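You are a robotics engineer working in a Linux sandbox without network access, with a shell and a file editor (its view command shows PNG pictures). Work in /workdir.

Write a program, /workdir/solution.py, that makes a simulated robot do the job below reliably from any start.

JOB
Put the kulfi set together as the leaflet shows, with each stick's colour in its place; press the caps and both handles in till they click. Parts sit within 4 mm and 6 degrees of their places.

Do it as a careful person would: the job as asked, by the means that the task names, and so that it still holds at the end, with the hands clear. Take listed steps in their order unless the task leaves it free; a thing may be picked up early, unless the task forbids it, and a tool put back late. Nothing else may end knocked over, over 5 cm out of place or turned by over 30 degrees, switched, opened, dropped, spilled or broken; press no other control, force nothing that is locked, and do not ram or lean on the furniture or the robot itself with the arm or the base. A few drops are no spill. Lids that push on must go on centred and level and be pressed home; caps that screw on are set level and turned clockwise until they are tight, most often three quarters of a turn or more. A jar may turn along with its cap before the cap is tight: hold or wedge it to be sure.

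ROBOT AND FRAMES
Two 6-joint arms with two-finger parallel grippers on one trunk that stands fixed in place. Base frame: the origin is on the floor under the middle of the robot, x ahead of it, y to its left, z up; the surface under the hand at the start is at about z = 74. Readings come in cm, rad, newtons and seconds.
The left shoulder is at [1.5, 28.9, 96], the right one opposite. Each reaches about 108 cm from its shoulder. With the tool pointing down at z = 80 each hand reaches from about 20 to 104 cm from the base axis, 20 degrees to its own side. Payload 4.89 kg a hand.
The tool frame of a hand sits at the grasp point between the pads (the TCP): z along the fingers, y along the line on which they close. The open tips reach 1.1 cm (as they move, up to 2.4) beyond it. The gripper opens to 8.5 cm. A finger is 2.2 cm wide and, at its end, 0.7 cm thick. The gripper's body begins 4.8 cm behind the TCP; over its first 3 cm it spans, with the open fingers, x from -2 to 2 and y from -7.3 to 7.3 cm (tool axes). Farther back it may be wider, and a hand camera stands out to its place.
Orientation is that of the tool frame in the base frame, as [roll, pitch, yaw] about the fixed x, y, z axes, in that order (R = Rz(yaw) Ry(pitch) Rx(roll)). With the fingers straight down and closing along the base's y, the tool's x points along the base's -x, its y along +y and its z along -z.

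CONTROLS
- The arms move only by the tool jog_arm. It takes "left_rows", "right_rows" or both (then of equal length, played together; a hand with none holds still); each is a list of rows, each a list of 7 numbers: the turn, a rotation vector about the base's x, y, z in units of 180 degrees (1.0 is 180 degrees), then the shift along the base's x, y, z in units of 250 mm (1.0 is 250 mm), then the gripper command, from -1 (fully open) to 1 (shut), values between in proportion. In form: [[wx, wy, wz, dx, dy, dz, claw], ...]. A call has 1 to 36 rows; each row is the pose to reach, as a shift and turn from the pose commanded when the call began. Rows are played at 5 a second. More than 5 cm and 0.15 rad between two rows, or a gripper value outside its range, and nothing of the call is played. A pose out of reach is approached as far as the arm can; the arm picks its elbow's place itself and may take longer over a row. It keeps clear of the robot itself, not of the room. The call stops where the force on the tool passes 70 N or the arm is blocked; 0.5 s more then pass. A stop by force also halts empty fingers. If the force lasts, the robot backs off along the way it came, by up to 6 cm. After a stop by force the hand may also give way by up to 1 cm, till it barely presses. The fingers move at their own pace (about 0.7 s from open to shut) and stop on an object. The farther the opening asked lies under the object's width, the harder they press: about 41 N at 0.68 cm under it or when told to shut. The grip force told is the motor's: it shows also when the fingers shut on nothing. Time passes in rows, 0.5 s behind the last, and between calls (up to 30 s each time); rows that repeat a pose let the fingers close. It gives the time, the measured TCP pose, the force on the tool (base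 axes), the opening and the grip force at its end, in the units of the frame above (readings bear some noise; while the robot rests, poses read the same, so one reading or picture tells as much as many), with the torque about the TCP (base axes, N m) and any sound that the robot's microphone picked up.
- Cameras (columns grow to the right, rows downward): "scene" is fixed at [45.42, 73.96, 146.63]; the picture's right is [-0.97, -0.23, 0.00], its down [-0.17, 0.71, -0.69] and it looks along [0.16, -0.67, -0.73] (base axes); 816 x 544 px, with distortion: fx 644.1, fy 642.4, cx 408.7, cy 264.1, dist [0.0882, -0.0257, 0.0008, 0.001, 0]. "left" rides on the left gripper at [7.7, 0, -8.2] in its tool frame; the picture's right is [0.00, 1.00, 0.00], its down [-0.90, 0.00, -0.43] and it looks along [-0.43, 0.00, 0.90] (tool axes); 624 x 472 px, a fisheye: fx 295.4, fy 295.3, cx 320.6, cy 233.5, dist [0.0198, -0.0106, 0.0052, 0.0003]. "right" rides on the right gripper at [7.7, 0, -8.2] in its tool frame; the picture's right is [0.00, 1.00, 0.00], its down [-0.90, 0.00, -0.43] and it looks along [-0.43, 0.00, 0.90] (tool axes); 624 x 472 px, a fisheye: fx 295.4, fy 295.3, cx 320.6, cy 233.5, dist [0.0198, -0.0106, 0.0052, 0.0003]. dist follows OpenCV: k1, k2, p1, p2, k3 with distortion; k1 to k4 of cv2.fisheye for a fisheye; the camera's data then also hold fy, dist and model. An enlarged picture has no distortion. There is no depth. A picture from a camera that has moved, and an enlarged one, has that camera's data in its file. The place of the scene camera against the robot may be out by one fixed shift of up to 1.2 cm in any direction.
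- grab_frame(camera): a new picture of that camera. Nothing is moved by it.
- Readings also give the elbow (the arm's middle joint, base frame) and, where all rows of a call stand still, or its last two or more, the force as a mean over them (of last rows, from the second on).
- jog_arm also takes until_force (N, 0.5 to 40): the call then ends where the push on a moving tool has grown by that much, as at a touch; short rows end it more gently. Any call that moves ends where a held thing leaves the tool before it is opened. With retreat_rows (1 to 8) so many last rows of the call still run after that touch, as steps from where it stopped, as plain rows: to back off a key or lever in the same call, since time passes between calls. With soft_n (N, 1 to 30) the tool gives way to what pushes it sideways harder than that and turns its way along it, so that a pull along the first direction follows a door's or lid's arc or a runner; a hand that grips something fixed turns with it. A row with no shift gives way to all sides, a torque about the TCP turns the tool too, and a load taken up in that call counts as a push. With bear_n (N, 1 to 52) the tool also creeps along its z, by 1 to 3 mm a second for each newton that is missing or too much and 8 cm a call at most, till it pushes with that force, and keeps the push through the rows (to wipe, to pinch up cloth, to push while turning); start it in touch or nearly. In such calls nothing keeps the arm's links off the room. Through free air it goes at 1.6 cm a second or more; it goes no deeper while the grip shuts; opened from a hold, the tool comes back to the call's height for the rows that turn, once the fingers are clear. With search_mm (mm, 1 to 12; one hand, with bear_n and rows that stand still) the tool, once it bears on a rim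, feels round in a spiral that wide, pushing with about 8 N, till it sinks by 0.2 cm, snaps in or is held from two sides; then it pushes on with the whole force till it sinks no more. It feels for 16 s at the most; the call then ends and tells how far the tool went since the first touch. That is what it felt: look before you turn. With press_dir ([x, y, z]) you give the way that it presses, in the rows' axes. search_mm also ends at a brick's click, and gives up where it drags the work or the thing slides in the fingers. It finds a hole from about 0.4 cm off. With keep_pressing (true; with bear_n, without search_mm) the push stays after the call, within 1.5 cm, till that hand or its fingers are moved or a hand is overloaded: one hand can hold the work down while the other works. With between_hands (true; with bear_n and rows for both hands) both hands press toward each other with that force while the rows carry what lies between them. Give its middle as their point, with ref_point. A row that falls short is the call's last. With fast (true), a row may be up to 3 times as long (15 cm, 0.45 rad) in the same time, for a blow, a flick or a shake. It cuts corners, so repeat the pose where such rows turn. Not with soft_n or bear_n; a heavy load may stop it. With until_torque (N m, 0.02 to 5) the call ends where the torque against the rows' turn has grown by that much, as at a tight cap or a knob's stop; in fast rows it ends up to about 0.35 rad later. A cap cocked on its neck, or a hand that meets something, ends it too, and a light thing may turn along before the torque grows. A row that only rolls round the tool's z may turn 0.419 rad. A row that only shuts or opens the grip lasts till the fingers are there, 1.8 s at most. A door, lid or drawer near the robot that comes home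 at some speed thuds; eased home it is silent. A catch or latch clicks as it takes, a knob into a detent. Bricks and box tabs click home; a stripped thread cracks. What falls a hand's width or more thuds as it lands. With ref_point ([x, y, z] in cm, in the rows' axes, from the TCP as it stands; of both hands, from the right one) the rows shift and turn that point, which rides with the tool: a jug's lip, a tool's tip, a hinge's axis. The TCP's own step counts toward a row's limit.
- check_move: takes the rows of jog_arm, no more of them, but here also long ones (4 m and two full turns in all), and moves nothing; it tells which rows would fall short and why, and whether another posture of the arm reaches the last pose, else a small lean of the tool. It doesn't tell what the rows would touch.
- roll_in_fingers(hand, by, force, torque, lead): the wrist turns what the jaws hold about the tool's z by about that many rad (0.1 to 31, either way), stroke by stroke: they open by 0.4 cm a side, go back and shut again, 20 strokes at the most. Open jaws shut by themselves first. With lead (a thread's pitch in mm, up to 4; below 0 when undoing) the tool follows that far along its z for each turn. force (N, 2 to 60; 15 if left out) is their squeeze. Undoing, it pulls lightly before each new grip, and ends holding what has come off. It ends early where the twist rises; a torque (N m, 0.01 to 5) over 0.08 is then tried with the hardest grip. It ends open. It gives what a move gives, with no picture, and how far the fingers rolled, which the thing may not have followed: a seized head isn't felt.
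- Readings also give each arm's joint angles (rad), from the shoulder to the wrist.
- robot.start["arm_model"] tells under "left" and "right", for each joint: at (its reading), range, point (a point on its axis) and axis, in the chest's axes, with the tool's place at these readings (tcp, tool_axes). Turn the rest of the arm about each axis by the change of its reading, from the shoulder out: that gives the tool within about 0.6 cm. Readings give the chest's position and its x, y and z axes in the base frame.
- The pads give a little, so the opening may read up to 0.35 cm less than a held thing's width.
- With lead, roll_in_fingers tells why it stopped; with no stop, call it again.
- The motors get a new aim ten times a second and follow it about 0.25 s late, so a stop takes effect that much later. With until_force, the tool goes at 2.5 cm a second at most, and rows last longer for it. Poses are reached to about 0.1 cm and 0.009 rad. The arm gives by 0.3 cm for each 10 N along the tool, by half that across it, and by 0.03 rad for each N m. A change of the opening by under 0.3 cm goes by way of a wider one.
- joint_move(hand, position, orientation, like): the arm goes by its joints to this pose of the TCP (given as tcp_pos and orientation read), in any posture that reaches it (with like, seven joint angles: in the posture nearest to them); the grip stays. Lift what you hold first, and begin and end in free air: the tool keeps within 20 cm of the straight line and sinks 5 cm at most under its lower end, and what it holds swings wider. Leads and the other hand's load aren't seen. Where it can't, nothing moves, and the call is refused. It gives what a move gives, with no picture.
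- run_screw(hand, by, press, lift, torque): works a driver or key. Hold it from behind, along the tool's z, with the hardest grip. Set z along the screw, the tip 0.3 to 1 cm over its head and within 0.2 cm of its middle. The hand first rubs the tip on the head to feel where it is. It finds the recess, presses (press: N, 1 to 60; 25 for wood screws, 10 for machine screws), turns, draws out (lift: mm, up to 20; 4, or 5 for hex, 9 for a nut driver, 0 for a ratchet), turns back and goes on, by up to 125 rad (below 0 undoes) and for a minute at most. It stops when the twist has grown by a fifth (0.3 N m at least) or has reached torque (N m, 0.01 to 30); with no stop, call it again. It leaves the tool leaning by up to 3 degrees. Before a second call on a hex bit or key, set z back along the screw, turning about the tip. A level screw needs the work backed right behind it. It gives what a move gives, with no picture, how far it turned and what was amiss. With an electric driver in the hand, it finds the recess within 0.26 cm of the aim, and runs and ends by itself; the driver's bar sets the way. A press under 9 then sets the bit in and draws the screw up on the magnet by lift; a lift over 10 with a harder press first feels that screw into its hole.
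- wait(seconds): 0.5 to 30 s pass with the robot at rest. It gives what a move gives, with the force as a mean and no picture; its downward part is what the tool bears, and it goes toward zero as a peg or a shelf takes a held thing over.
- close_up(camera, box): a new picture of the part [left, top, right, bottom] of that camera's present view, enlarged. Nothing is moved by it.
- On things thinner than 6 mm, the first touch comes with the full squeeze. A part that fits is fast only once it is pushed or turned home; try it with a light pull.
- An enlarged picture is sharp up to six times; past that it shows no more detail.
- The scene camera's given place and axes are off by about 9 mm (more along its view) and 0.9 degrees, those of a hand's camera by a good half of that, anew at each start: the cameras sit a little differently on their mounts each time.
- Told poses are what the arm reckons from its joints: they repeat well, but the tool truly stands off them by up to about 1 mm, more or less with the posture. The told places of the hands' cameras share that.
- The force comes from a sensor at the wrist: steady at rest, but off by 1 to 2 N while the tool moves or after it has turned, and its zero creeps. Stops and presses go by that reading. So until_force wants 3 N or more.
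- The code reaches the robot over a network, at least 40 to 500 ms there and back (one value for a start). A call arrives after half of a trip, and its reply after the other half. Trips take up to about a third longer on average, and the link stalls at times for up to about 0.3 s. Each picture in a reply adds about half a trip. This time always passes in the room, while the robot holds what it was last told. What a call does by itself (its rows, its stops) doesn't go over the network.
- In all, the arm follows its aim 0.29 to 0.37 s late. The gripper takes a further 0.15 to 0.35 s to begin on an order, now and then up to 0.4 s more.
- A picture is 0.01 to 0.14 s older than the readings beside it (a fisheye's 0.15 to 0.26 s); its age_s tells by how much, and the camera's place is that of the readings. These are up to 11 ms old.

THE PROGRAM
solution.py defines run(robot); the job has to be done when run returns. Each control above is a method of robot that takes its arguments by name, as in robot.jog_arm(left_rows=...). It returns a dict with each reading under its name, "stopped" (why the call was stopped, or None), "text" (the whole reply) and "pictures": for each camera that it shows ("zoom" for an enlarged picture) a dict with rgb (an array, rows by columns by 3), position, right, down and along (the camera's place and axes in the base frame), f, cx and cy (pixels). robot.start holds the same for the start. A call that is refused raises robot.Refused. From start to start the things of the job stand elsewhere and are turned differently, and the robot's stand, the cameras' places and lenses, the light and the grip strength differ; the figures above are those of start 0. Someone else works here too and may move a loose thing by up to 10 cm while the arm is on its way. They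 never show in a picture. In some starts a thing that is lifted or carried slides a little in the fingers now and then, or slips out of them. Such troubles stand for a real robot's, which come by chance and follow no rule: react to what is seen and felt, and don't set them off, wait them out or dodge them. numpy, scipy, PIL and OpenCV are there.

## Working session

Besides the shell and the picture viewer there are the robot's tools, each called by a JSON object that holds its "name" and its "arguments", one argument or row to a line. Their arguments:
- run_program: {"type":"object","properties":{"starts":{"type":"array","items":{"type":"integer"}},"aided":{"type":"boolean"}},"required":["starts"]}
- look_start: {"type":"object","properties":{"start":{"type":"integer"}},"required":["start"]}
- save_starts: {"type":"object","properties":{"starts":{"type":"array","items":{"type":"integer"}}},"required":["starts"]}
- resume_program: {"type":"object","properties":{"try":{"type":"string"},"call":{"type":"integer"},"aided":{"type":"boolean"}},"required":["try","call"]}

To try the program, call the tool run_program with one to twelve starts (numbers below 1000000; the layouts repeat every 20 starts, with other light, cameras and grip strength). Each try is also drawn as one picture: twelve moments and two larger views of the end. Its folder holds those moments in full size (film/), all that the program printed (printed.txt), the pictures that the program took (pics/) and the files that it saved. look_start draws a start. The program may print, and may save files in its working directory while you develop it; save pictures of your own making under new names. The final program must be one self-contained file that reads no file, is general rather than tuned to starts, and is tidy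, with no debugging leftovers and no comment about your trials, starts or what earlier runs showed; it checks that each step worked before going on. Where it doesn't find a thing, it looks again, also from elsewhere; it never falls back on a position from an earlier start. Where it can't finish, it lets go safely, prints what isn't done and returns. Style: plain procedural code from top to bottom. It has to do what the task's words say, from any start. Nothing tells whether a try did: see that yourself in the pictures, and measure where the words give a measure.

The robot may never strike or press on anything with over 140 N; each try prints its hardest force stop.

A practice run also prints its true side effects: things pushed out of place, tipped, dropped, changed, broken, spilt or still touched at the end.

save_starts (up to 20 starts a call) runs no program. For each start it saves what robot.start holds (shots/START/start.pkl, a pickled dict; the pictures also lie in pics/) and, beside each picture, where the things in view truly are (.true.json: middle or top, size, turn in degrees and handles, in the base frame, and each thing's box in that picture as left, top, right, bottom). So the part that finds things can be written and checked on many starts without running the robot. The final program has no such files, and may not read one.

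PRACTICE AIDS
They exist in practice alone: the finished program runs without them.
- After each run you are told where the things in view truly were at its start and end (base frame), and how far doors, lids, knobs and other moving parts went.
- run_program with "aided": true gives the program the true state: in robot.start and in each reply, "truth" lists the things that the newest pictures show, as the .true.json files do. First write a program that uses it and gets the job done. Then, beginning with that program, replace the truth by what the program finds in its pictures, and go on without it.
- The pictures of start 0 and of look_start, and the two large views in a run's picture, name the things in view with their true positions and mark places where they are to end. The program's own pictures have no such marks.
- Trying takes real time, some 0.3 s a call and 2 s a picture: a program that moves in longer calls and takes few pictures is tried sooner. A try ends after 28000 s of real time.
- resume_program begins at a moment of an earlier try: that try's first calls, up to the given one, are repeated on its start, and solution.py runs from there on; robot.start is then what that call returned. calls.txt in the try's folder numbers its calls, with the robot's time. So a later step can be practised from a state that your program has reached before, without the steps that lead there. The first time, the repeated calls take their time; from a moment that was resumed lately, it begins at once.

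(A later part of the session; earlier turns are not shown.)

```bash
cd /workdir && sed -n 1001,1370p solution.py
```

```text
# ---------------------------------------------------------------- keeping clear

def body_points(kind, where):
    rings = [circle(a + (b - a) * s, radius_a + (radius_b - radius_a) * s, int(8 + 8 * radius_b), b - a)
             for a, b, radius_a, radius_b in RODS[kind] for s in np.linspace(0, 1, 2 + int(np.linalg.norm(b - a) / 0.8))]
    return placed(np.vstack(rings), *where)[:, :3]


def leaflet_points():
    left, right, low, high = LEAFLET_EDGES
    sheet = np.array([(x, y, 0.0) for x in np.linspace(left, right, 28) for y in np.linspace(low, high, 21)])
    return S["leaflet"][0] + sheet @ S["leaflet"][1].T


def obstacles(without=None):
    """Points on everything that the gripper must not touch; without is a thing, or a place (kind, index) of the set."""
    clouds = [body_points(thing["kind"], thing["where"]) for thing in S["things"] if thing is not without]
    clouds += [body_points(kind, seat(kind, index)) for kind, index in S["seated"] if (kind, index) != without]
    clouds += [circle(place + UP * 3.2, 0.7, 10)[:, :3] for place in S["holders"]]
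    rims = [rectangle(np.array(TRAY_HALF) - inset, z) for inset, z in ((0.0, TRAY_RIM), (0.4, TRAY_RIM), (0.9, 0.8))]
    clouds += [placed(np.vstack(rims), at_height(tray, S["table"]), rot(UP * tray[2]))[:, :3] for tray in S["trays"].values()]
    stand = [rectangle(np.array(PLATE_HALF) - inset, PLATE_Z) for inset in np.arange(0, 6.1, 1.0)]
    stand += [rectangle(BASE_HALF, SEAT_Z), segment(*[np.array([x, -BASE_HALF[1], 2.4]) for x in (-3, 3)])]
    stand += [circle(np.array([x, y, SOCKET_Z]), 0.7, 10) for x in (-SOCKET_X, SOCKET_X) for y in (-SOCKET_Y, SOCKET_Y)]
    clouds.append(at_height(Y * S["edge"], S["table"]) + grid(X, np.arange(30, 112, 2.0), UP, np.arange(0, 28, 3.0)))
    return np.vstack(clouds + S["bumps"] + [on_stand(np.vstack(stand)[:, :3]), leaflet_points()])


def clearance(tool, widths, cloud):
    """The least distance between the points and the room that the gripper takes up on its way in along its axis,
    with the fingers moving between the two widths."""
    local = (cloud - tool[0]) @ tool[1]
    local = local[np.hypot(local[:, 0], local[:, 1]) < 14]
    local[:, 1] = np.abs(local[:, 1])
    shut, inner, tip = min(widths) / 2, max(widths) / 2, finger_reach(min(widths))
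    boxes = ((-1.1, 1.1, shut, inner + 0.7, tip), (-1.1, 1.1, shut, inner + 1.4, tip - 0.55),
             (-1.9, 1.9, -1, inner + 1.6, tip - 3.6), (-1.4, 1.4, -1, inner + 3.5, tip - 4.3),
             (-1.4, 1.4, -1, inner / 2 + 5.2, -3.8), (-1.4, 1.4, -1, 6.6 + 0.24 * inner, -5.3),
             (-5.5, 10.1, -1, 1.7, -8.3), (-3.9, 3.9, -1, 3.9, -10.1), (-7.0, 7.0, -1, 7.0, -18.0))
    least = 5.0
    for x0, x1, y0, y1, z1 in boxes if len(local) else ():
        outside = np.column_stack([np.maximum(x0 - local[:, 0], local[:, 0] - x1),
                                   np.maximum(y0 - local[:, 1], local[:, 1] - y1), local[:, 2] - z1])
        least = min(least, (np.linalg.norm(np.maximum(outside, 0), axis=1) + np.minimum(outside.max(axis=1), 0)).min())
    return least


def hang(hand, axes):
    """How far the fingers, the wrist or the load reach below the TCP with the tool turned this way."""
    load, bare = S["load"][hand], max(2.8, 11 * (1 - axes[2, 2] ** 2))
    if load is None:
        return bare
    return max(bare, -body_points(load["kind"], compose((np.zeros(3), axes), load["hold"]))[:, 2].min())


def tallest():
    """The height of the highest part on the table or the stand."""
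    if any(kind == "stick" for kind, _ in S["seated"]):
        return S["table"] + BOSS_Z + STICK_LENGTH - STICK_SHAFT
    return S["table"] + SEAT_Z + HANDLE_HEIGHT + HANDLE_GRIP_RADIUS


def safe_height(hand, axes):
    return tallest() + 1.5 + hang(hand, axes)


def route(hand, goal):
    """Waypoints to the goal that pass over everything on the table and in front of the leaflet."""
    place, axes = pose(hand)
    height = max(safe_height(hand, axes), safe_height(hand, goal[1]))
    start, end = at_height(place, max(place[2], height)), at_height(goal[0], max(goal[0][2], height))
    way = [(start, axes)] if start[2] > place[2] + 0.3 else []
    if S["leaflet"] is not None:
        sheet = leaflet_points()
        sheet = sheet[sheet[:, 2] > min(start[2], end[2]) - hang(hand, axes) - 2]
        line = np.linspace(start, end, 12)[1:-1]
        if len(sheet) and np.linalg.norm(line[:, None, :2] - sheet[:, :2], axis=2).min() < 9:
            near, far = sorted((start, end), key=lambda point: point[0])
            way.append((np.array([near[0], far[1], far[2]]), axes if far is start else goal[1]))
    return way + ([(end, goal[1])] if end[2] > goal[0][2] + 0.3 else []) + [goal]


def travel(**goals):
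    return move({hand: route(hand, goal) for hand, goal in goals.items()})


def rest_pose(hand):
    return np.array([np.clip(S["stand"][0] - 8, 45, 65), 50.0 if hand == "left" else -30.0, S["table"] + 33]), DOWN


def make_room(hand):
    """Sends the other hand to its own side, unless it is there."""
    other = OTHER[hand]
    if SIDE[other] * (pose(other)[0][1] - rest_pose(other)[0][1]) < -3:
        travel(**{other: rest_pose(other)})


def recover():
    """Lifts the hands after a step was broken off, and takes each back to its rest by its joints."""
    for hand in OTHER:
        place, axes = pose(hand)
        with suppress(RuntimeError):
            go(hand, (at_height(place, max(place[2] + 1, safe_height(hand, axes) + 4)), axes), step=1.0, until_force=15)
    for hand in sorted(OTHER, key=lambda hand: -SIDE[hand] * pose(hand)[0][1]):
        place, axes = rest_pose(hand)
        try:
            S["reply"] = listen(S["robot"].joint_move(
                hand=hand, position=place.tolist(), orientation=Rotation.from_matrix(axes).as_euler("xyz").tolist(),
                like=list(S["robot"].start[hand + "_joint angles"])))
        except S["robot"].Refused:
            with suppress(RuntimeError):
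                go(hand, *route(hand, (place, axes)), until_force=15)


# ---------------------------------------------------------------- the first look round

def begin(robot):
    S.clear()
    S.update(robot=robot, reply=robot.start, latched=0, table=74.0, stand=np.array([60.0, 0.0, 0.0]), leaflet=None,
             seated=[], things=[], trays={}, holders=[], bumps=[], lost=None,
             mount={}, width={}, load={}, lens={}, camera={})
    S["edge"] = shoulder("right")[1] - 16
    for hand in OTHER:
        lens = robot.start["pictures"][hand]
        S["lens"][hand], S["mount"][hand], S["width"][hand], S["load"][hand] = lens, np.zeros(6), FULL_OPENING, None
        S["camera"][hand] = compose(inverse(pose(hand)), (np.array(lens["position"], float), camera_axes(lens)))


def locate_stand(hand, picture):
    """Finds the stand anywhere on the table, but for which way round it is."""
    for x, y in ((0, 0), (55, 0), (68, 0), (60, 15), (60, -12), (45, 0)):
        if x:
            travel(**{hand: (np.array([x, y, S["table"] + 34]), DOWN)})
            picture = wide_view(hand)
        stand, _, share = search_stand(picture, np.array([65.0, 0.0, 0.0]), 30, np.arange(0, np.pi, 0.05), 2.0)
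        if share > 0.55:
            S["stand"] = np.array([*stand[:2], S["stand"][2] + wrap(stand[2] - S["stand"][2], np.pi)])
            return True
    return False


def stand_views(hand):
    """Pictures of the stand from above, from the front and from both sides."""
    pictures = []
    wishes = (((0, -20, 29), (0, -10, 29), (0, 0, 29), (0, 10, 29)), ((75, 0, 27), (60, 10, 27), (45, 20, 27)),
              ((0, 25, 34), (0, 15, 34)), ((-75, 0, 31), (-60, 10, 31), (-45, 20, 31)))
    for choices in wishes:
        centre = on_stand(np.zeros(3), PLATE_Z)
        poses = [viewpoint(hand, centre, distance, down(np.radians(yaw * SIDE[hand]), np.radians(lean)))
                 for yaw, lean, distance in choices]
        poses = [goal for goal in poses if in_reach(hand, goal)]
        if poses:
            travel(**{hand: poses[0]})
            pictures.append(close_view(hand, centre, 14))
    return pictures


def calibrate(hand):
    """Works out how the hand's camera sits on it. Returns the pictures, or None if the stand is not to be seen."""
    for _ in range(3):
        pictures = stand_views(hand)
        mount, stand, rise, shares = fit_mount(pictures, hand, S["stand"])
        if len(pictures) > 2 and min(shares) > 0.6 and np.abs(mount[:3]).max() < 2.0:
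            S["mount"][hand], S["stand"] = mount, stand
            S["table"] += rise
            return [mounted(picture, mount) for picture in pictures]
        if not locate_stand(hand, wide_view(hand)):
            break
    return None


def settle_label(hand, pictures):
    """Turns the stand's frame so that its label is on the -y side."""
    votes = sum(map(label_votes, pictures))
    for side, lean in ((1, 0.0), (-1, 0.0), (1, 0.3), (-1, 0.3)):
        if abs(votes) >= 1:
            break
        yaw = np.clip(wrap(S["stand"][2] - side * np.pi / 2), -1.8, 1.8)
        label = on_stand(Y * side * BASE_HALF[1], 1.5)
        goal = viewpoint(hand, label, 32, down(yaw, lean))
        if in_reach(hand, goal):
            travel(**{hand: goal})
            votes += label_votes(close_view(hand, label, 8))
    if votes < 0:
        S["stand"][2] = wrap(S["stand"][2] + np.pi)
    return abs(votes) >= 0.5


def read_leaflet(hand):
    """Reads the colour for each hole, in two enlarged pictures that must agree."""
    for ahead, side in ((26, -10), (26, 4), (26, -22), (36, -10), (18, -10), (26, 20), (36, 8), (36, -26)):
        target = np.array([S["stand"][0] + ahead, S["stand"][1] + side, S["table"] + 6])
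        place = np.array([min(target[0] - 27, S["stand"][0], 76), target[1], S["table"] + 28])
        travel(**{hand: (place, down(0.0, np.arctan2(target[0] - place[0], 26) - 0.35))})
        first = find_plan(close_view(hand, target, 16))
        second = first and find_plan(close_view(hand, first[1][0], 9))
        if second and second[0] == first[0]:
            S["plan"], S["leaflet"] = second
            return True
    return False


def remember(found, picture):
    """Takes things into the list; of two sightings of one thing the nearer and clearer one is kept."""
    for thing in found:
        thing["merit"] = thing["share"] / np.linalg.norm(thing["where"][0] - picture["eye"])
        same = [old for old in S["things"] if old["kind"] == thing["kind"] and gap(old["where"][0], thing["where"][0]) < 2]
        if all(old["merit"] < thing["merit"] for old in same):
            forget(*same)
            S["things"].append(thing)
            for x in {"stick": [0.0], "handle": [-SOCKET_Y, SOCKET_Y]}.get(thing["kind"], []):
                place = thing["where"][0] + thing["where"][1][:, 0] * x
                S["holders"] = [old for old in S["holders"] if gap(old, place) > 1.5] + [place]


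def forget(*things):
    S["things"] = [old for old in S["things"] if not any(old is thing for thing in things)]


def on_leaflet(picture, point):
    origin, axes = S["leaflet"]
    eye, point = (picture["eye"] - origin) @ axes, (point - origin) @ axes
    x, y, _ = eye + (point - eye) * eye[2] / (eye[2] - point[2] + 1e-9)
    left, right, low, high = LEAFLET_EDGES
    return point[2] < 0 and left < x < right and low < y < high


def find_things(picture, kind, centre, half):
    finder = {"mould": find_moulds, "cap": find_caps, "stick": find_sticks, "handle": find_handles}[kind]
    return [thing for thing in finder(picture, centre, half)
            if not on_stand_area(thing["where"][0]) and not on_leaflet(picture, thing["where"][0])
            and (kind == "cap" or floor_at(thing["where"][0]) > S["table"] or len(S["trays"]) < 2)]


def overview(hand, x, y):
    """A wide picture from high over this place, or from as near to there as the hand gets."""
    goal = np.array([np.clip(x, 42, 85), y, S["table"] + 30]), DOWN
    while not in_reach(hand, goal):
        goal = shifted(goal, unit(rest_pose(hand)[0] - goal[0]))
    travel(**{hand: goal})
    return wide_view(hand)


def view_from_above(hand, target, yaw):
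    """Takes the hand's camera to where it sees the target from above, from about this side."""
    poses = [viewpoint(hand, target, 22, down(yaw * turn, lean)) for turn in (1.0, 0.5, 0.0) for lean in (0.0, 0.2, 0.4, 0.6)]
    poses = [(at_height(place, max(place[2], safe_height(hand, axes))), axes) for place, axes in poses]
    travel(**{hand: next((goal for goal in poses if in_reach(hand, goal)), poses[-1])})


def survey(hand, round_number=0):
    """Looks over the hand's side of the table and lists the parts that are there."""
    kinds = ("mould",) if hand == "left" else ("cap", "stick", "handle")
    forget(*[thing for thing in S["things"] if thing["kind"] in kinds])
    offset = 5 * heading(2.4 * round_number)[:2] * (round_number > 0)
    pictures = [overview(hand, *offset + (min(S["stand"][0] + 3, 82), SIDE[hand] * 31))]
    tray = find_tray(pictures, pictures[0]["eye"] + X * 7, 22)
    if tray is not None:
        S["trays"][hand] = tray
        if hand == "right":
            S["edge"] = find_edge(pictures[0], tray)
    x, y = S["trays"].get(hand, pose(hand)[0])[:2]
    spots = ((x - 5, y - 4), (x + 5, y + 4)) if hand == "left" else \
        ((x - 5, y + 5), (x - 5, y - 7), (x + 12, y), (S["stand"][0] - 2, S["stand"][1] - 4))
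    pictures += [overview(hand, *offset + spot) for spot in spots]
    tray = None if tray is None else find_tray(pictures[:4], tray, 2.0)
    if tray is not None:
        S["trays"][hand] = tray
    for picture in pictures:
        for kind in kinds:
            centre, half = (picture["eye"] + X * 10, 36) if kind == "cap" else (picture["eye"] + X * 3, 20)
            remember(find_things(picture, kind, centre, half), picture)


def is_listed(thing):
    """Whether this is a part that is on the list already, or one in the set."""
    known = S["things"] + [{"kind": kind, "where": seat(kind, index)} for kind, index in S["seated"]]
    return any(old["kind"] == thing["kind"] and np.linalg.norm(middle_of(old) - middle_of(thing)) < 2.5 for old in known)


def look_for(kind, colour, place):
    """Looks round a place for a part that is not on the list, standing or fallen; returns whether one was found."""
    hand = "left" if place[1] > S["stand"][1] + 6 else "right"
    make_room(hand)
    S["width"][hand] = FULL_OPENING
    pictures = [overview(hand, place[0] - 1, place[1] + side) for side in (-7, 7)]
    for picture in pictures:
        standing = [thing for thing in find_things(picture, kind, place, 18) if thing.get("colour") == colour and not is_listed(thing)]
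        if standing:
            remember(standing, picture)
            return True
    guesses = find_strays(pictures, kind, colour, at_height(place, S["table"] + TRAY_FLOOR / 2), 24)
    for z in (PLATE_Z, CAP_Z + CAP_FACE)[:1 + (kind != "mould")] if on_stand_area(place, 14) else ():
        guesses += [thing for thing in find_strays(pictures, kind, colour, on_stand(np.zeros(3), z), 12)
                    if on_stand_area(middle_of(thing))]
    guesses = [thing for thing in guesses if not is_listed(thing) and not on_leaflet(pictures[0], middle_of(thing) - UP)]
    for _ in range(4):
        if not guesses:
            break
        middle, pictures = middle_of(max(guesses, key=lambda thing: thing["share"])), []
        for yaw in (-0.7, 0.7):
            view_from_above(hand, middle, yaw)
            pictures.append(close_view(hand, middle, MIDDLE[kind] + 3))
        thing = max((fit_stray(pictures, thing, (0.8, 0.5, 0.3, 0.2, 0.15, 0.1, 0.1)) for thing in guesses
                     if gap(middle_of(thing), middle) < 2), key=lambda thing: thing["share"])
        if thing["share"] > 0.5 and not is_listed(thing):
            S["things"].append({**thing, "stray": True, "merit": 0.0})
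            return True
        guesses = [thing for thing in guesses if gap(middle_of(thing), middle) >= 2]
    return False


def take_stock(hand, kinds):
    """Surveys until all parts of these kinds have been seen, three times at the most."""
    for round_number in range(3):
        survey(hand, round_number)
        if all(sum(thing["kind"] == kind for thing in S["things"]) >= (2 if kind == "handle" else 6) for kind in kinds):
            break


def look_round():
    """Calibrates both cameras on the stand, reads the leaflet and lists the parts. Returns what failed, or None."""
    if not locate_stand("left", adopt(S["robot"].start["pictures"]["left"], "left")):
        return "the stand was not found"
    make_room("left")
    if not calibrate("left"):
        return "the left camera could not be checked against the stand"
    left_table = S["table"]
    travel(left=rest_pose("left"))
    pictures = calibrate("right")
    if not pictures:
        return "the right camera could not be checked against the stand"
    S["table"] = (S["table"] + left_table) / 2
    if not settle_label("right", pictures):
        return "the stand's label was not found"
    if not read_leaflet("right"):
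        return "the leaflet could not be read"
    take_stock("right", ("cap", "stick", "handle"))
    take_stock("left", ("mould",))
    return None


# ---------------------------------------------------------------- taking hold
# A load is a dict of its kind, the grip on it, its pose in the tool's frame (hold) and the opening at which it is held.

# For each grip: the point of the part that the pads meet, how far beyond the TCP, the opening before, the part's width.
# The right hand puts a part in by its top, with the grip that is named after the part; a cap in a tight spot is taken
# by its boss. A part that stands upside down or lies is picked up by the left hand and passed on.
GRIPS = {"mould": (8.2 * UP, 0.5, 6.0, 4.0), "cap": (0.6 * UP, 1.85, 6.5, 4.8), "boss": (1.6 * UP, 2.1, 2.6, 1.5),
         "stick": (9.1 * UP, 1.0, 3.0, 1.33), "handle": (HANDLE_HEIGHT * UP, 1.0, 3.5, 1.37),
         "tip": (2.2 * UP, 1.0, 5.0, 2.95), "underside": (0.6 * UP, 1.5, 6.5, 4.8),
         "flank": (2.6 * UP, 1.4, 4.6, 2.9), "waist": (4.4 * UP, 1.3, 5.0, 3.3), "mouth": (7.6 * UP, 1.0, 5.6, 4.0),
         "shaft": (5.0 * UP, 1.95, 1.8, 0.45), "point": (2.8 * UP, 2.0, 1.8, 0.45), "head": (9.1 * UP, 1.9, 2.8, 1.33),
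         "leg": (6.5 * UP + SOCKET_Y * X, 2.0, 1.8, 0.45), "other leg": (6.5 * UP - SOCKET_Y * X, 2.0, 1.8, 0.45),
         "bar": (HANDLE_HEIGHT * UP, 1.9, 2.8, 1.37)}
UPSIDE_DOWN_GRIPS = {"mould": ("tip",), "cap": ("underside",)}
LYING_GRIPS = {"mould": ("flank", "waist", "mouth"), "stick": ("shaft", "point", "head"), "handle": ("leg", "other leg", "bar")}
LEANS = (0.0, 0.15, 0.3, 0.45, 0.6)


def slants(kind):
    """The ways (lean, roll) in which the tool may stand slanted on a part."""
    rolls = (0.0, 0.15, -0.15, 0.3, -0.3, 0.45, -0.45) if kind == "handle" else (0.0,)
    return [(lean, roll) for lean in LEANS for roll in rolls if np.hypot(lean, roll) < 0.61]


def nearby(cloud, point):
    return cloud[np.hypot(*(cloud - point)[:, :2].T) < 28]
```

```bash
cd /workdir && sed -n 1371,1710p solution.py
```

```text
def pose_cost(hand, tool, above, widths, cloud):
    """How awkward a tool pose is, reached from the pose above: near other things, far rolled or slanted."""
    if not in_reach(hand, tool) or not in_reach(hand, above):
        return np.inf
    tilt, yaw = swing_and_yaw(tool[1])
    room = clearance(tool, widths, cloud)
    return 3 * max(0, 1.0 - room) + 25 * max(0, 0.25 - room) + 0.3 * abs(yaw - bearing(tool[0] - shoulder(hand))) \
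        + 2.5 * np.linalg.norm(tilt)


def is_lying(where):
    return abs(where[1][2, 2]) < 0.7


def rod_of(name, where):
    """The direction of the round stretch of a part that this grip takes."""
    return where[1][:, 0 if name in ("handle", "bar") else 2]


def yaws_for(hand, name, where):
    """The yaws at which the tool can take this grip: along the part where that is level, else any."""
    if abs(rod_of(name, where)[2]) < 0.7:
        return [yaw for yaw in bearing(rod_of(name, where)) + np.pi * np.arange(-2, 3) if abs(yaw) < 3.1]
    return [yaw for yaw in bearing(where[0] - shoulder(hand)) + 0.13 * np.arange(-19, 20) if abs(yaw) < 3.0]


def hover_over(hand, tool):
    """The pose on the tool's own axis from which the camera looks at what it is about to grip."""
    return backed(tool, max(8.0, (safe_height(hand, tool[1]) - tool[0][2]) / -tool[1][2, 2]))


def grasp_pose(name, where, axes):
    """The tool pose for a grip. On a cap a leaning tool stands so that the fingers' lower corners clear what is below."""
    point, depth = GRIPS[name][:2]
    place, up = where[0] + where[1] @ point - axes[:, 2] * depth, where[1][:, 2]
    lean = axes[:, 0] @ up
    if name == "cap":
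        place = place + up * 1.1 * abs(lean)
    if name == "boss":
        along = min(0.8, 3 * abs(lean))
        place = place + axes[:, 0] * along * np.sign(lean) + up * (1.1 - along) * abs(lean)
    return place, axes


def can_pass_on(hand, name, hold):
    """Whether a part that the hand holds this way has its top free for the right hand, clear of fingers and camera."""
    return hand == "left" and GRIPS[name][0][2] < 7 and hold[1][0, 2] < 0.7


def choose_grasp(hand, thing, options):
    """The handiest grasp of the thing: its cost, the grip and the tool's axes.

    options tells for each (grip, lean, roll) what holding the thing that way costs later on.
    """
    where = thing["where"]
    cloud = nearby(obstacles(without=thing), where[0])
    best = np.inf, None, None
    for (name, *slant), later in sorted(options.items(), key=lambda item: item[1]):
        if later + 2.5 * np.hypot(*slant) < best[0]:
            for yaw in yaws_for(hand, name, where):
                tool = grasp_pose(name, where, down(yaw, *slant))
                cost = later + pose_cost(hand, tool, hover_over(hand, tool), GRIPS[name][2:], cloud)
                cost += 4 * (where[1][2, 2] < 0.7 and not can_pass_on(hand, name, compose(inverse(tool), where)))
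                if cost < best[0] and in_reach(hand, shifted(tool, UP * 16)):
                    best = cost, name, tool[1]
    return best


def plan_pick(thing, options):
    """The cost of picking a thing up, the hand for that and its grips, given the options for an upright part."""
    kind, where = thing["kind"], thing["where"]
    if where[1][2, 2] >= 0.7:
        return choose_grasp("right", thing, options)[0], "right", options
    names = (LYING_GRIPS if is_lying(where) else UPSIDE_DOWN_GRIPS).get(kind, ())
    grips = {(name, lean, 0.0): 0.0 for name in names for lean in LEANS[:1 if is_lying(where) else 3]}
    hands = [hand for hand in OTHER if SIDE[hand] * middle_of(thing)[1] > -8]
    return min(((choose_grasp(hand, thing, grips)[0], hand, grips) for hand in hands), key=lambda plan: plan[0])


def squared(kind, hold):
    """The hold with the part's x axis, which its symmetry leaves free, nearest to the tool's -x."""
    x = np.cross(Y, hold[1][:, 2]) if kind != "handle" else hold[1][:, 0] * (-1 if hold[1][0, 0] > 0 else 1)
    return hold[0], frame(hold[1][:, 2], x)


def centred(name, hold):
    """The hold as the pads make it: the part midway between them, with its round side flat against them."""
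    point = GRIPS[name][0]
    middle = (hold[0] + hold[1] @ point) * [1, 0, 1]
    along = rod_of(name, hold)
    axes = rot(swing(along, unit(along * [1, 0, 1]))) @ hold[1]
    return middle - axes @ point, axes


def take(hand, kind, name, where):
    """Shuts the fingers on a part with this grip; returns whether it is held."""
    width = GRIPS[name][3]
    grip(hand, max(0.0, width - 1.1))
    if abs(opening(hand) - width) > min(0.45, 0.7 * width):
        return False
    hold = squared(kind, centred(name, compose(inverse(pose(hand)), where)))
    S["load"][hand] = {"kind": kind, "grip": name, "hold": hold, "width": opening(hand)}
    return True


def let_go(hand, spare=1.0):
    S["load"][hand] = None
    grip(hand, min(FULL_OPENING, opening(hand) + spare))


def reach_in(hand, name, tool):
    """Brings the open fingers round a part, gently at the end; returns whether they got there."""
    go(hand, backed(tool, 6.0), step=2.5)
    if name == "boss":
        go(hand, backed(tool, 0.8), step=0.5, until_force=6)
        if go(hand, shifted(tool, -0.7 * UP), step=0.15, until_force=4) and pose(hand)[0][2] < tool[0][2] + 0.45:
            go(hand, shifted(pose(hand), 0.08 * UP))
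            return True
        return False
    return not go(hand, tool, step=0.5, until_force=6) or np.linalg.norm(pose(hand)[0] - tool[0]) < (0.3 if name == "cap" else 0.5)


def look_again(hand, thing, middle):
    """The thing as it is seen from close by, where it was or near there; None if it has gone."""
    kind, place = thing["kind"], thing["where"][0]
    forget(thing)
    if thing.get("stray"):
        where, share = fit_part([close_view(hand, middle, 7.0)], kind, thing["where"], (0.1, 0.1, 0.1), (0.02, 0.02, 0),
                                (0.3, 0.2, 0.1), pivot=MIDDLE[kind])
        S["things"] += [{**thing, "where": where}] * (share > 0.3)
        return S["things"][-1] if share > 0.3 else None
    for half in (2.5, 12.0):
        picture = close_view(hand, middle, 6.0) if half < 5 else wide_view(hand)
        found = [new for new in find_things(picture, kind, place, half) if new.get("colour") == thing.get("colour")
                 and all(gap(old["where"][0], new["where"][0]) > 2 for old in S["things"] if old["kind"] == kind)]
        if found:
            new = min(found, key=lambda new: gap(new["where"][0], place))
            remember([new], picture)
            return new
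    return None


def pick_up(hand, thing, options):
    """Takes a part from where it stands and lifts it; returns whether it is held."""
    kind, S["bumps"] = thing["kind"], []
    for _ in range(4):
        _, name, axes = choose_grasp(hand, thing, options)
        if name is None:
            break
        point, _, before, _ = GRIPS[name]
        S["width"][hand] = before
        travel(**{hand: hover_over(hand, grasp_pose(name, thing["where"], axes))})
        expected, thing = thing, look_again(hand, thing, thing["where"][0] + thing["where"][1] @ point)
        if thing is None:
            return False
        if gap(thing["where"][0], expected["where"][0]) > 1.0:
            continue
        if name == "handle":
            axes = rot(UP * wrap(bearing(thing["where"][1][:, 0]) - bearing(expected["where"][1][:, 0]), np.pi)) @ axes
        tool = grasp_pose(name, thing["where"], axes)
        go(hand, hover_over(hand, tool), step=2.5)
        if not reach_in(hand, name, tool):
            tips = [(0.0, side * (before / 2 + 0.4), finger_reach(before)) for side in (-1, 1)]
            S["bumps"].append(pose(hand)[0] + np.array(tips) @ pose(hand)[1].T)
        elif take(hand, kind, name, thing["where"]):
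            forget(thing)
            S["bumps"] = []
            go(hand, shifted(tool, UP * 4.5), step=1.5)
            return True
        options = {key: cost + 2 * (key[0] == name) for key, cost in options.items()}
        grip(hand, before)
        go(hand, hover_over(hand, tool), step=2.5)
    forget(thing)
    return False


def set_down(hand):
    """Lowers the load on to a free spot that both hands reach, best on the moulds' tray, and lets it go there."""
    hold, cloud = S["load"][hand]["hold"], obstacles()
    tray = S["trays"].get("left", rest_pose("left")[0])
    axes = down(1.2)
    if not is_lying(hold):
        axes = rot(swing(axes @ hold[1][:, 2] * np.sign((axes @ hold[1])[2, 2]), UP)) @ axes
    spots = [at_height(spot, floor_at(spot) + 1.0)
             for spot in grid(X, tray[0] + np.arange(-10, 9, 2.0), Y, np.arange(-8, tray[1], 2.0))]
    height = safe_height(hand, axes)
    spot = max(spots, key=lambda spot: min(9.0, np.hypot(*(cloud - spot)[:, :2].T).min()) + 2 * in_tray(spot, tray)
               + 20 * (in_reach(hand, (spot, axes)) and in_reach(hand, (at_height(spot, height), axes))))
    make_room(hand)
    go(hand, (at_height(pose(hand)[0], max(pose(hand)[0][2], height)), pose(hand)[1]))
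    travel(**{hand: (at_height(spot, height), axes)})
    go(hand, (spot, axes), step=0.3, until_force=4)
    let_go(hand, 1.5)
    S["lost"] = spot
    go(hand, shifted(pose(hand), UP * 6.0), step=1.5)


def listed(kind, colour):
    return [thing for thing in S["things"] if thing["kind"] == kind and thing.get("colour") == colour]


def find_part(kind, colour):
    """Looks for a part that was lost, and all over the table if none of this kind is on the list."""
    if S["lost"] is not None:
        place, S["lost"] = S["lost"], None
        look_for(kind, colour, place)
    hand = "left" if kind == "mould" else "right"
    for round_number in (1, 2, 3):
        if listed(kind, colour):
            break
        make_room(hand)
        S["width"][hand] = FULL_OPENING
        survey(hand, round_number)
        for ahead, side in ((0, 0), (0, 32), (18, 14), (18, 40), (0, -32), (18, -18)):
            place = at_height(S["stand"], S["table"]) + X * ahead + Y * side * SIDE[hand] + 4 * heading(2.4 * round_number)
            if round_number > 1 and not listed(kind, colour):
                look_for(kind, colour, place)
    return listed(kind, colour)


def view_load(hand):
    """An enlarged picture of the load and of what lies just beyond it."""
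    load = S["load"][hand]
    where = compose(pose(hand), load["hold"])
    height, radius = {"mould": (6.0, 6.0), "cap": (0.0, 5.5), "stick": (6.0, 6.0), "handle": (8.0, 8.0)}[load["kind"]]
    return close_view(hand, where[0] + where[1][:, 2] * height, radius)


def ways_to_slide(load, own):
    """How a load may have moved in the fingers, as far as its own or the other hand's camera can tell.

    Returns the turns and the shifts to try, and how far a fit may shift and turn it from there.
    """
    across = load["hold"][1][1]
    if load["grip"] == "handle" and own:
        return (grid(X, np.arange(-0.2, 0.201, 0.008), across, [0.0]),
                grid(Y, np.arange(-0.4, 0.41, 0.04), UP, np.arange(-0.6, 0.61, 0.2)), (0.03, 0.15, 0.3), (0.03, 0.003, 0))
    if load["grip"] == "handle":
        return (grid(X, np.arange(-0.3, 0.301, 0.025), across, np.arange(-0.15, 0.151, 0.05)),
                grid(X, np.arange(-1.5, 1.51, 0.15), UP, np.arange(-3, 3.01, 0.15)), (0.3, 0.2, 0.3), (0.05, 0.05, 0))
    turn = {"mould": (0.03, 0.05, 0), "cap": (0.02, 0.04, 0), "stick": (0.01, 0.04, 0)}.get(load["kind"])
    slides = grid(X, np.arange(-1.5, 1.51, 0.09), UP, np.arange(-3, 3.01, 0.09))
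    return (grid(X, [0.0], across, np.arange(-0.3, 0.301, 0.03)), np.vstack([slides + Y * y for y in (-0.2, 0.0, 0.2)]),
            (0.4, 0.15 if own else 0.2, 0.4), turn if own else (0.05, 0.05, 0))


def measure_hold(hand, pictures):
    """Measures how the load sits in the fingers, where it may have slid; returns the share of it that agrees."""
    load, own = S["load"][hand], pictures[0]["hand"] == hand
    kind, hold, pivot, by_bar = load["kind"], load["hold"], GRIPS[load["grip"]][0][2], load["grip"] == "handle"
    pictures = [riding_with(hand, picture) for picture in pictures]
    turns, shifts, shift, turn = ways_to_slide(load, own)
    best = fit_part(pictures, kind, hold, np.minimum(shift, (0.2, 0.2, 0.1)), turn, (0.4, 0.25, 0.15, 0.1), pivot=pivot)
    if best[1] < 0.85 or by_bar:
        to_beat = best[1] + 0.06 * (not by_bar)
        for start in search_part(pictures, kind, [turned(hold, vector, pivot) for vector in turns], shifts, 5):
            other = fit_part(pictures, kind, start, shift, turn, (0.2, 0.15, 0.1, 0.06, 0.06), pivot=pivot)
            if other[1] > to_beat:
                best, to_beat = other, other[1]
    if best[1] > (0.6 if by_bar else 0.4):
        load["hold"] = squared(kind, centred("handle", best[0]) if by_bar and not own else best[0])
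    return best[1]


def show_load():
    """Holds the right hand's load before the left camera, turned two ways, and measures how it is held."""
    place, pictures = np.array([58.0, -6.0, S["table"] + 36]), []
    for yaw in sorted((-0.8, 0.8), key=lambda yaw: abs(yaw - swing_and_yaw(pose("right")[1])[1])):
        middle = place + down(yaw) @ (S["load"]["right"]["hold"][0] + 6 * S["load"]["right"]["hold"][1][:, 2])
        travel(right=(place, down(yaw)), left=viewpoint("left", middle, 28, down(-np.pi / 2, 0.8)))
        pictures.append(close_view("left", middle, 10.0))
    travel(left=rest_pose("left"))
    return measure_hold("right", pictures)


def hand_over(slant):
    """Passes the left hand's load to the right hand, which takes it by its top with this slant."""
    load, way = S["load"]["left"], heading(-0.96)
    kind, hold = load["kind"], load["hold"]
    meeting = np.array([59.7, -2.5, S["table"] + 28])
    axes = down(bearing(way)) if is_lying(hold) else frame(way, np.cross(way, UP))
    axes = rot(swing(axes @ hold[1][:, 2], way)) @ axes
    giver = meeting - axes @ (hold[0] + hold[1] @ GRIPS[kind][0]), axes

    def taker(where):
        sides = (where[1][:, 0], -where[1][:, 0]) if kind == "handle" else (-UP,)
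        tools = [grasp_pose(kind, where, frame(where[1][:, 2], side) @ down(0.0, *slant)) for side in sides]
        return min(tools, key=lambda tool: abs(swing_and_yaw(tool[1])[1]))

    standby = backed(taker(compose(giver, hold)), 11.5)
    S["width"]["right"] = GRIPS[kind][2]
    if pose("left")[0][1] < 14:
        travel(left=rest_pose("left"))
    travel(right=(standby[0], down(-0.5)))
    travel(left=giver, right=standby)
    for _ in range(3):
        middle = middle_of({"kind": kind, "where": compose(giver, load["hold"])}) + 2.5 * way * (kind != "cap")
        measure_hold("left", [close_view(hand, middle, 6.5) for hand in ("right", "left")[:1 + is_lying(hold)]])
        where = compose(pose("left"), load["hold"])
        if reach_in("right", kind, taker(where)) and take("right", kind, kind, where):
            let_go("left", 2.5)
            break
        grip("right", GRIPS[kind][2])
        go("right", standby)
    go("left", backed(giver, 9.0))
    place, axes = pose("right")[0], down(-0.3, *slant)
    move({"left": [rest_pose("left")], "right": [(at_height(place, max(place[2], safe_height("right", axes))), axes)]})


def get_part(kind, colour, options):
    """Gets a part of this kind into the right hand, held by its top; returns False if there is none to be had."""
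    for _ in range(20):
        hand = "right" if holding("right") else "left"
        load = S["load"][hand]
        if load is None:
            plans = [(*plan_pick(thing, options), thing) for thing in find_part(kind, colour)]
            if not plans:
                break
            _, hand, grips, thing = min(plans, key=lambda plan: plan[0] - 20 * on_stand_area(middle_of(plan[3])))
            if hand == "right" or thing.get("stray"):
                make_room(hand)
            pick_up(hand, thing, grips)
        elif hand == "right" and any(load["grip"] == key[0] for key in options):
            return True
        elif can_pass_on(hand, load["grip"], load["hold"]):
            hand_over(min((key for key in options if key[0] == kind), key=options.get)[1:])
            if holding("left"):
                set_down("left")
        else:
            set_down(hand)
    return False


# ---------------------------------------------------------------- putting parts in their places

# How far above its seat a part first meets the set.
ENTRY = {"mould": PLATE_Z - SEAT_Z, "cap": RIM_Z - CAP_Z, "stick": STICK_SHAFT, "handle": SOCKET_Z - SEAT_Z}
# The height on a part at which its place is checked.
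```

```bash
cd /workdir && sed -n 1711,2010p solution.py
```

```text
TOP = {"mould": MOULD_LENGTH, "cap": CAP_FACE, "stick": 8.0, "handle": HANDLE_HEIGHT}
LATCHING = ("cap", "handle")


def tool_for(hand, place, yaw):
    """The tool pose that has the load upright at this place."""
    return compose((place, rot(UP * yaw)), inverse(S["load"][hand]["hold"]))


def choose_yaw(hand, kind, index, name, hold, spare=0.0):
    """The cost of putting in a part that is held this way, and the best turn about its axis for that."""
    where = seat(kind, index)
    cloud = nearby(obstacles(without=(kind, index)), where[0])
    rise = max(ENTRY[kind] + 3.5, tallest() + 1.5 - where[0][2]) + spare

    def cost(yaw):
        tool = compose((where[0], rot(UP * yaw)), inverse(hold))
        return pose_cost(hand, tool, shifted(tool, UP * rise), GRIPS[name][3] + np.array([0.0, 0.9]), cloud)

    return min((cost(yaw), yaw) for yaw in yaws_for(hand, name, where))


def nominal_hold(name, slant):
    return inverse(grasp_pose(name, (np.zeros(3), np.eye(3)), down(0.0, *slant)))


def hold_costs(kind, index):
    """For each grip and slant of the right hand, what it costs to put the part in."""
    return {(name, *slant): extra + choose_yaw("right", kind, index, name, nominal_hold(name, slant), 3.0)[0]
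            for name, extra in ((kind, 0.0), ("boss", 3.0))[:1 + (kind == "cap")] for slant in slants(kind)}


def track_stand(hand, picture):
    """Checks in a picture that the stand is where it was, and follows it if it isn't; returns whether it was."""
    stand, _, share = fit_stand(picture, S["stand"], (0.4, 0.25, 0.15, 0.1), 0.3)
    if share > 0.48:
        S["stand"] = stand
        return True
    centre = on_stand(np.zeros(3), PLATE_Z)
    for lean in (0.0, 0.3):
        travel(**{hand: viewpoint(hand, centre + X * 6, 42, down(0.0, lean))})
        stand, _, share = search_stand(wide_view(hand), centre, 14, S["stand"][2] + np.arange(-0.8, 0.81, 0.04), 0.3)
        if share > 0.45:
            S["stand"] = stand
            break
    return False


def fit_ring(picture, centre, rings, reaches, hidden, loose=0.0):
    """The middle of level rings (height above centre, radius) in a picture, and the share of them that agrees."""
    outline = np.vstack([circle(UP * z, radius, int(20 + 14 * radius)) for z, radius in rings])
    x, share = fit_one(picture, lambda x: placed(outline, centre + x, np.eye(3)), np.zeros(3), reaches,
                       [0.3, 0.3, loose], lambda x, points: hidden(points))
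    return centre + x, share


def find_seat(picture, kind, index, place):
    """The seat's place, measured on the very hole, rim, bore or socket that takes the part, and how well it shows."""
    def hidden(points):
        return hidden_by_load(picture, points, 0.08)

    if kind == "handle":
        sockets = [on_stand([SOCKET_X * (2 * index - 1), y, SOCKET_Z]) for y in (-SOCKET_Y, SOCKET_Y)]
        socket = min(sockets, key=lambda point: gap(point, picture["eye"]))
        centre = socket + place - seat(kind, index)[0]
        rings = [(0.0, SOCKET_RADIUS), (0.0, 0.42)]
    else:
        centre = at_height(place, S["table"] + {"mould": PLATE_Z, "cap": RIM_Z, "stick": BOSS_Z}[kind])
        rings = {"mould": [(0.0, HOLE_RADIUS)], "cap": [(0.0, MOULD_MOUTH_RADIUS)],
                 "stick": [(0.0, CAP_BOSS_RADIUS), (-0.2, 0.28), (CAP_FACE - CAP_HEIGHT, CAP_RADIUS)]}[kind]
    found, share = fit_ring(picture, centre, rings, (0.35, 0.2, 0.1, 0.08), hidden)
    return place + (found - centre) * (share > 0.35), share


def load_height(hand, place):
    return compose(pose(hand), S["load"][hand]["hold"])[0][2] - place[2]


def bear_down(hand, force, **options):
    jog(**{hand + "_rows": [[0.0] * 6 + [claw(hand)]] * 5}, bear_n=force, press_dir=[0, 0, -1], **options)


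def insert(hand, place, yaw, feel):
    """Lowers the load into its seat and presses it till it clicks, if it latches; returns whether it is home."""
    kind, latched = S["load"][hand]["kind"], S["latched"]

    def lower(height, step, force):
        return go(hand, tool_for(hand, place + UP * height, yaw), step=step, until_force=force)

    def height():
        return load_height(hand, place)

    go(hand, tool_for(hand, place + UP * (ENTRY[kind] + 0.6), yaw), step=1.5)
    if not lower(max(0.0, ENTRY[kind] - 0.8), 0.15, 5):
        if ENTRY[kind] < 2 or not lower(0.8, 0.45, 7):
            lower(-0.9, 0.15, 5)
    elif feel and S["latched"] <= latched and abs(height() - ENTRY[kind]) < 0.6:
        bear_down(hand, 8, search_mm=4)
    if kind not in LATCHING:
        return -0.65 < height() < 0.45
    for force in (8, 14):
        if S["latched"] <= latched and abs(height()) < 0.6:
            bear_down(hand, force)
    return S["latched"] > latched


def release(hand):
    """Lets the load go in its seat; a part that latches is pressed as it is let go."""
    if S["load"][hand]["kind"] in LATCHING:
        bear_down(hand, 6)
    let_go(hand, 0.9)
    go(hand, backed(pose(hand), 8.0), step=2.5)


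def line_up(hand, index, yaw):
    """Brings the load over its seat and measures both in the same pictures. Returns the seat's place and the turn
    for the load, or None if the load or the stand is not as expected."""
    kind = S["load"][hand]["kind"]
    place = seat(kind, index)[0]
    aside = heading(yaw) * 2.5 + UP * 5.0 if kind == "cap" else UP * 3.0
    travel(**{hand: tool_for(hand, place + UP * ENTRY[kind] + aside, yaw)})
    if not track_stand(hand, close_view(hand, place + UP * ENTRY[kind], 13.0)):
        return None
    if kind == "handle":
        yaw += wrap(bearing(seat(kind, index)[1][:, 0]) - yaw, np.pi)
    place = seat(kind, index)[0]
    for height in (None, 1.2)[:1 if kind in ("mould", "cap") else 2]:
        if height:
            go(hand, tool_for(hand, place + UP * (ENTRY[kind] + height), yaw), step=1.5)
        picture = view_load(hand)
        if measure_hold(hand, [picture]) < 0.6 and kind == "handle":
            return None
        place, _ = find_seat(picture, kind, index, place)
    return place, yaw


def put_in(hand, index):
    """Puts the load into its place on the stand and lets it go there; returns False if it will not go in."""
    load = S["load"][hand]
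    kind = load["kind"]
    make_room(hand)
    for attempt in range(6):
        if kind == "handle" and attempt % 2:
            show_load()
        cost, yaw = choose_yaw(hand, kind, index, load["grip"], load["hold"])
        aim = line_up(hand, index, yaw) if cost < np.inf else None
        if aim is None:
            continue
        if insert(hand, *aim, attempt > 0 or kind == "handle"):
            release(hand)
            return True
        go(hand, shifted(pose(hand), UP * (ENTRY[kind] + 1.5 - load_height(hand, aim[0]))), step=1.0)
    return False


def shows_seated(picture, kind, index):
    """Whether the picture shows the part upright in its place."""
    where = seat(kind, index)
    above = S["table"] + {"mould": PLATE_Z + 0.3, "cap": CAP_Z - 0.3, "stick": BOSS_Z, "handle": SOCKET_Z + 0.3}[kind]
    seen, share = fit_part([picture], kind, where, (0.3, 0.3, 0.2), (0.02, 0.02, 0), (0.4, 0.25, 0.15, 0.1), above, TOP[kind])
    offset = seen[0] - where[0] + (seen[1][:, 2] - UP) * TOP[kind]
    return share > 0.45 and np.linalg.norm(offset) < 0.5 and (kind != "stick" or stick_colour(picture, seen) == S["plan"][index])


def is_seated(hand, kind, index):
    """Looks whether the part is in its place: from where the hand is if that is near, then from two sides."""
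    make_room(hand)
    for yaw in (None, -0.6, 0.6):
        target = seat(kind, index)[0] + UP * TOP[kind]
        if yaw is None and gap(pose(hand)[0], target) > 8:
            continue
        if yaw is not None:
            view_from_above(hand, target, yaw)
            if not track_stand(hand, close_view(hand, target, 13.0)):
                view_from_above(hand, seat(kind, index)[0] + UP * TOP[kind], yaw)
        if shows_seated(close_view(hand, seat(kind, index)[0] + UP * TOP[kind], 6.0), kind, index):
            return True
    return False


def press_home(hand, kind, index):
    """Presses a cap or a handle in the set down with the fingertips, which on a cap stand astride its stick."""
    width, height = {"cap": (2.8, CAP_FACE), "handle": (0.0, HANDLE_HEIGHT + HANDLE_GRIP_RADIUS)}[kind]
    top, axes = shifted(seat(kind, index), UP * height)
    cloud = nearby(obstacles(without=(kind, index)), top)
    cloud = cloud[np.hypot(*(cloud - top)[:, :2].T) > CAP_RADIUS]
    tools = [backed((top, down(yaw, lean)), finger_reach(width)) for lean in LEANS for yaw in yaws_for(hand, "cap", (top, axes))]
    tool = min(tools, key=lambda tool: pose_cost(hand, tool, shifted(tool, UP * 8), (width,), cloud))
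    S["width"][hand] = width
    travel(**{hand: shifted(tool, UP * 8)})
    go(hand, shifted(tool, UP * 1.5), step=0.5, until_force=4)
    if go(hand, shifted(tool, -0.6 * UP), step=0.1, until_force=4) and pose(hand)[0][2] < tool[0][2] + 1.2:
        bear_down(hand, 9)
    go(hand, shifted(tool, UP * 8), step=0.8)


def press_till(count, kind, index):
    """Presses a part home until count parts are latched, a few times at the most."""
    for _ in range(5):
        if S["latched"] < count:
            press_home("right", kind, index)


def press_all():
    """Presses the handles and the caps in turn while a click is missing; returns whether all are latched."""
    parts = [part for part in S["seated"][::-1] if part[0] in LATCHING]
    for kind, index in parts * 2:
        try:
            if S["latched"] < len(parts) and is_seated("right", kind, index):
                latched = S["latched"]
                press_home("right", kind, index)
                press_till(latched, kind, index)
        except RuntimeError:
            recover()
    return S["latched"] >= len(parts)


def fit_next(kind, index):
    """Brings one part to its place on the stand and presses it in if it latches; returns whether it is there."""
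    colour = S["plan"][index] if kind == "stick" else None
    latched = S["latched"]
    for attempt in range(7):
        try:
            if attempt and not holding("right") and is_seated("right", kind, index):
                if kind in LATCHING:
                    press_till(latched + 1, kind, index)
                S["lost"] = None
                return True
            if not get_part(kind, colour, hold_costs(kind, index)):
                return False
            S["lost"] = seat(kind, index)[0]
            if not put_in("right", index):
                set_down("right")
        except RuntimeError:
            recover()
    return False


def out_of_place():
    """Looks over the whole set; returns the caps, sticks and handles that are not in their places."""
    centre = on_stand(np.zeros(3), BOSS_Z)
    make_room("right")
    S["width"]["right"] = FULL_OPENING
    travel(right=viewpoint("right", centre, 30, down(0.0, 0.15)))
    picture = close_view("right", centre, 15.0)
    track_stand("right", picture)
    return [(kind, index) for kind, index in S["seated"] if kind != "mould"
            and not shows_seated(picture, kind, index) and not is_seated("right", kind, index)]


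def assemble():
    """Does the leaflet's steps in their order, and again those that have not held. Returns what is not done, or None."""
    holes = sorted(range(len(HOLES)), key=lambda index: -gap(seat("mould", index)[0], shoulder("right")))
    for _ in range(3):
        for kind in (*LAYERS, "handle"):
            for index in (0, 1) if kind == "handle" else holes:
                if (kind, index) in S["seated"]:
                    continue
                if not fit_next(kind, index):
                    return f"{kind} {index + 1} and the steps after it"
                S["seated"].append((kind, index))
            latched = press_all()
        missing = out_of_place()
        if not missing:
            return None if latched else "the click of a cap or a handle"
        if any(kind == "cap" for kind, _ in missing):
            break
        S["seated"], S["lost"] = [part for part in S["seated"] if part not in missing], seat(*missing[0])[0]
    return ", ".join(f"{kind} {index + 1}" for kind, index in missing)


# ---------------------------------------------------------------- the job

def finish():
    """Sets down whatever is still held and takes both hands clear of the set."""
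    for hand in OTHER:
        if holding(hand):
            set_down(hand)
    travel(left=rest_pose("left"), right=rest_pose("right"))


def persevere(step):
    """Runs a step, anew if a move breaks it off; returns what it left undone, or None."""
    for _ in range(3):
        try:
            return step()
        except (RuntimeError, S["robot"].Refused) as error:
            reason = str(error)
            recover()
    return f"the rest of the job, because {reason}"


def run(robot):
    begin(robot)
    failure = persevere(look_round) or persevere(assemble)
    persevere(finish)
    print("Not done: " + failure if failure else "The kulfi set is put together.")
```

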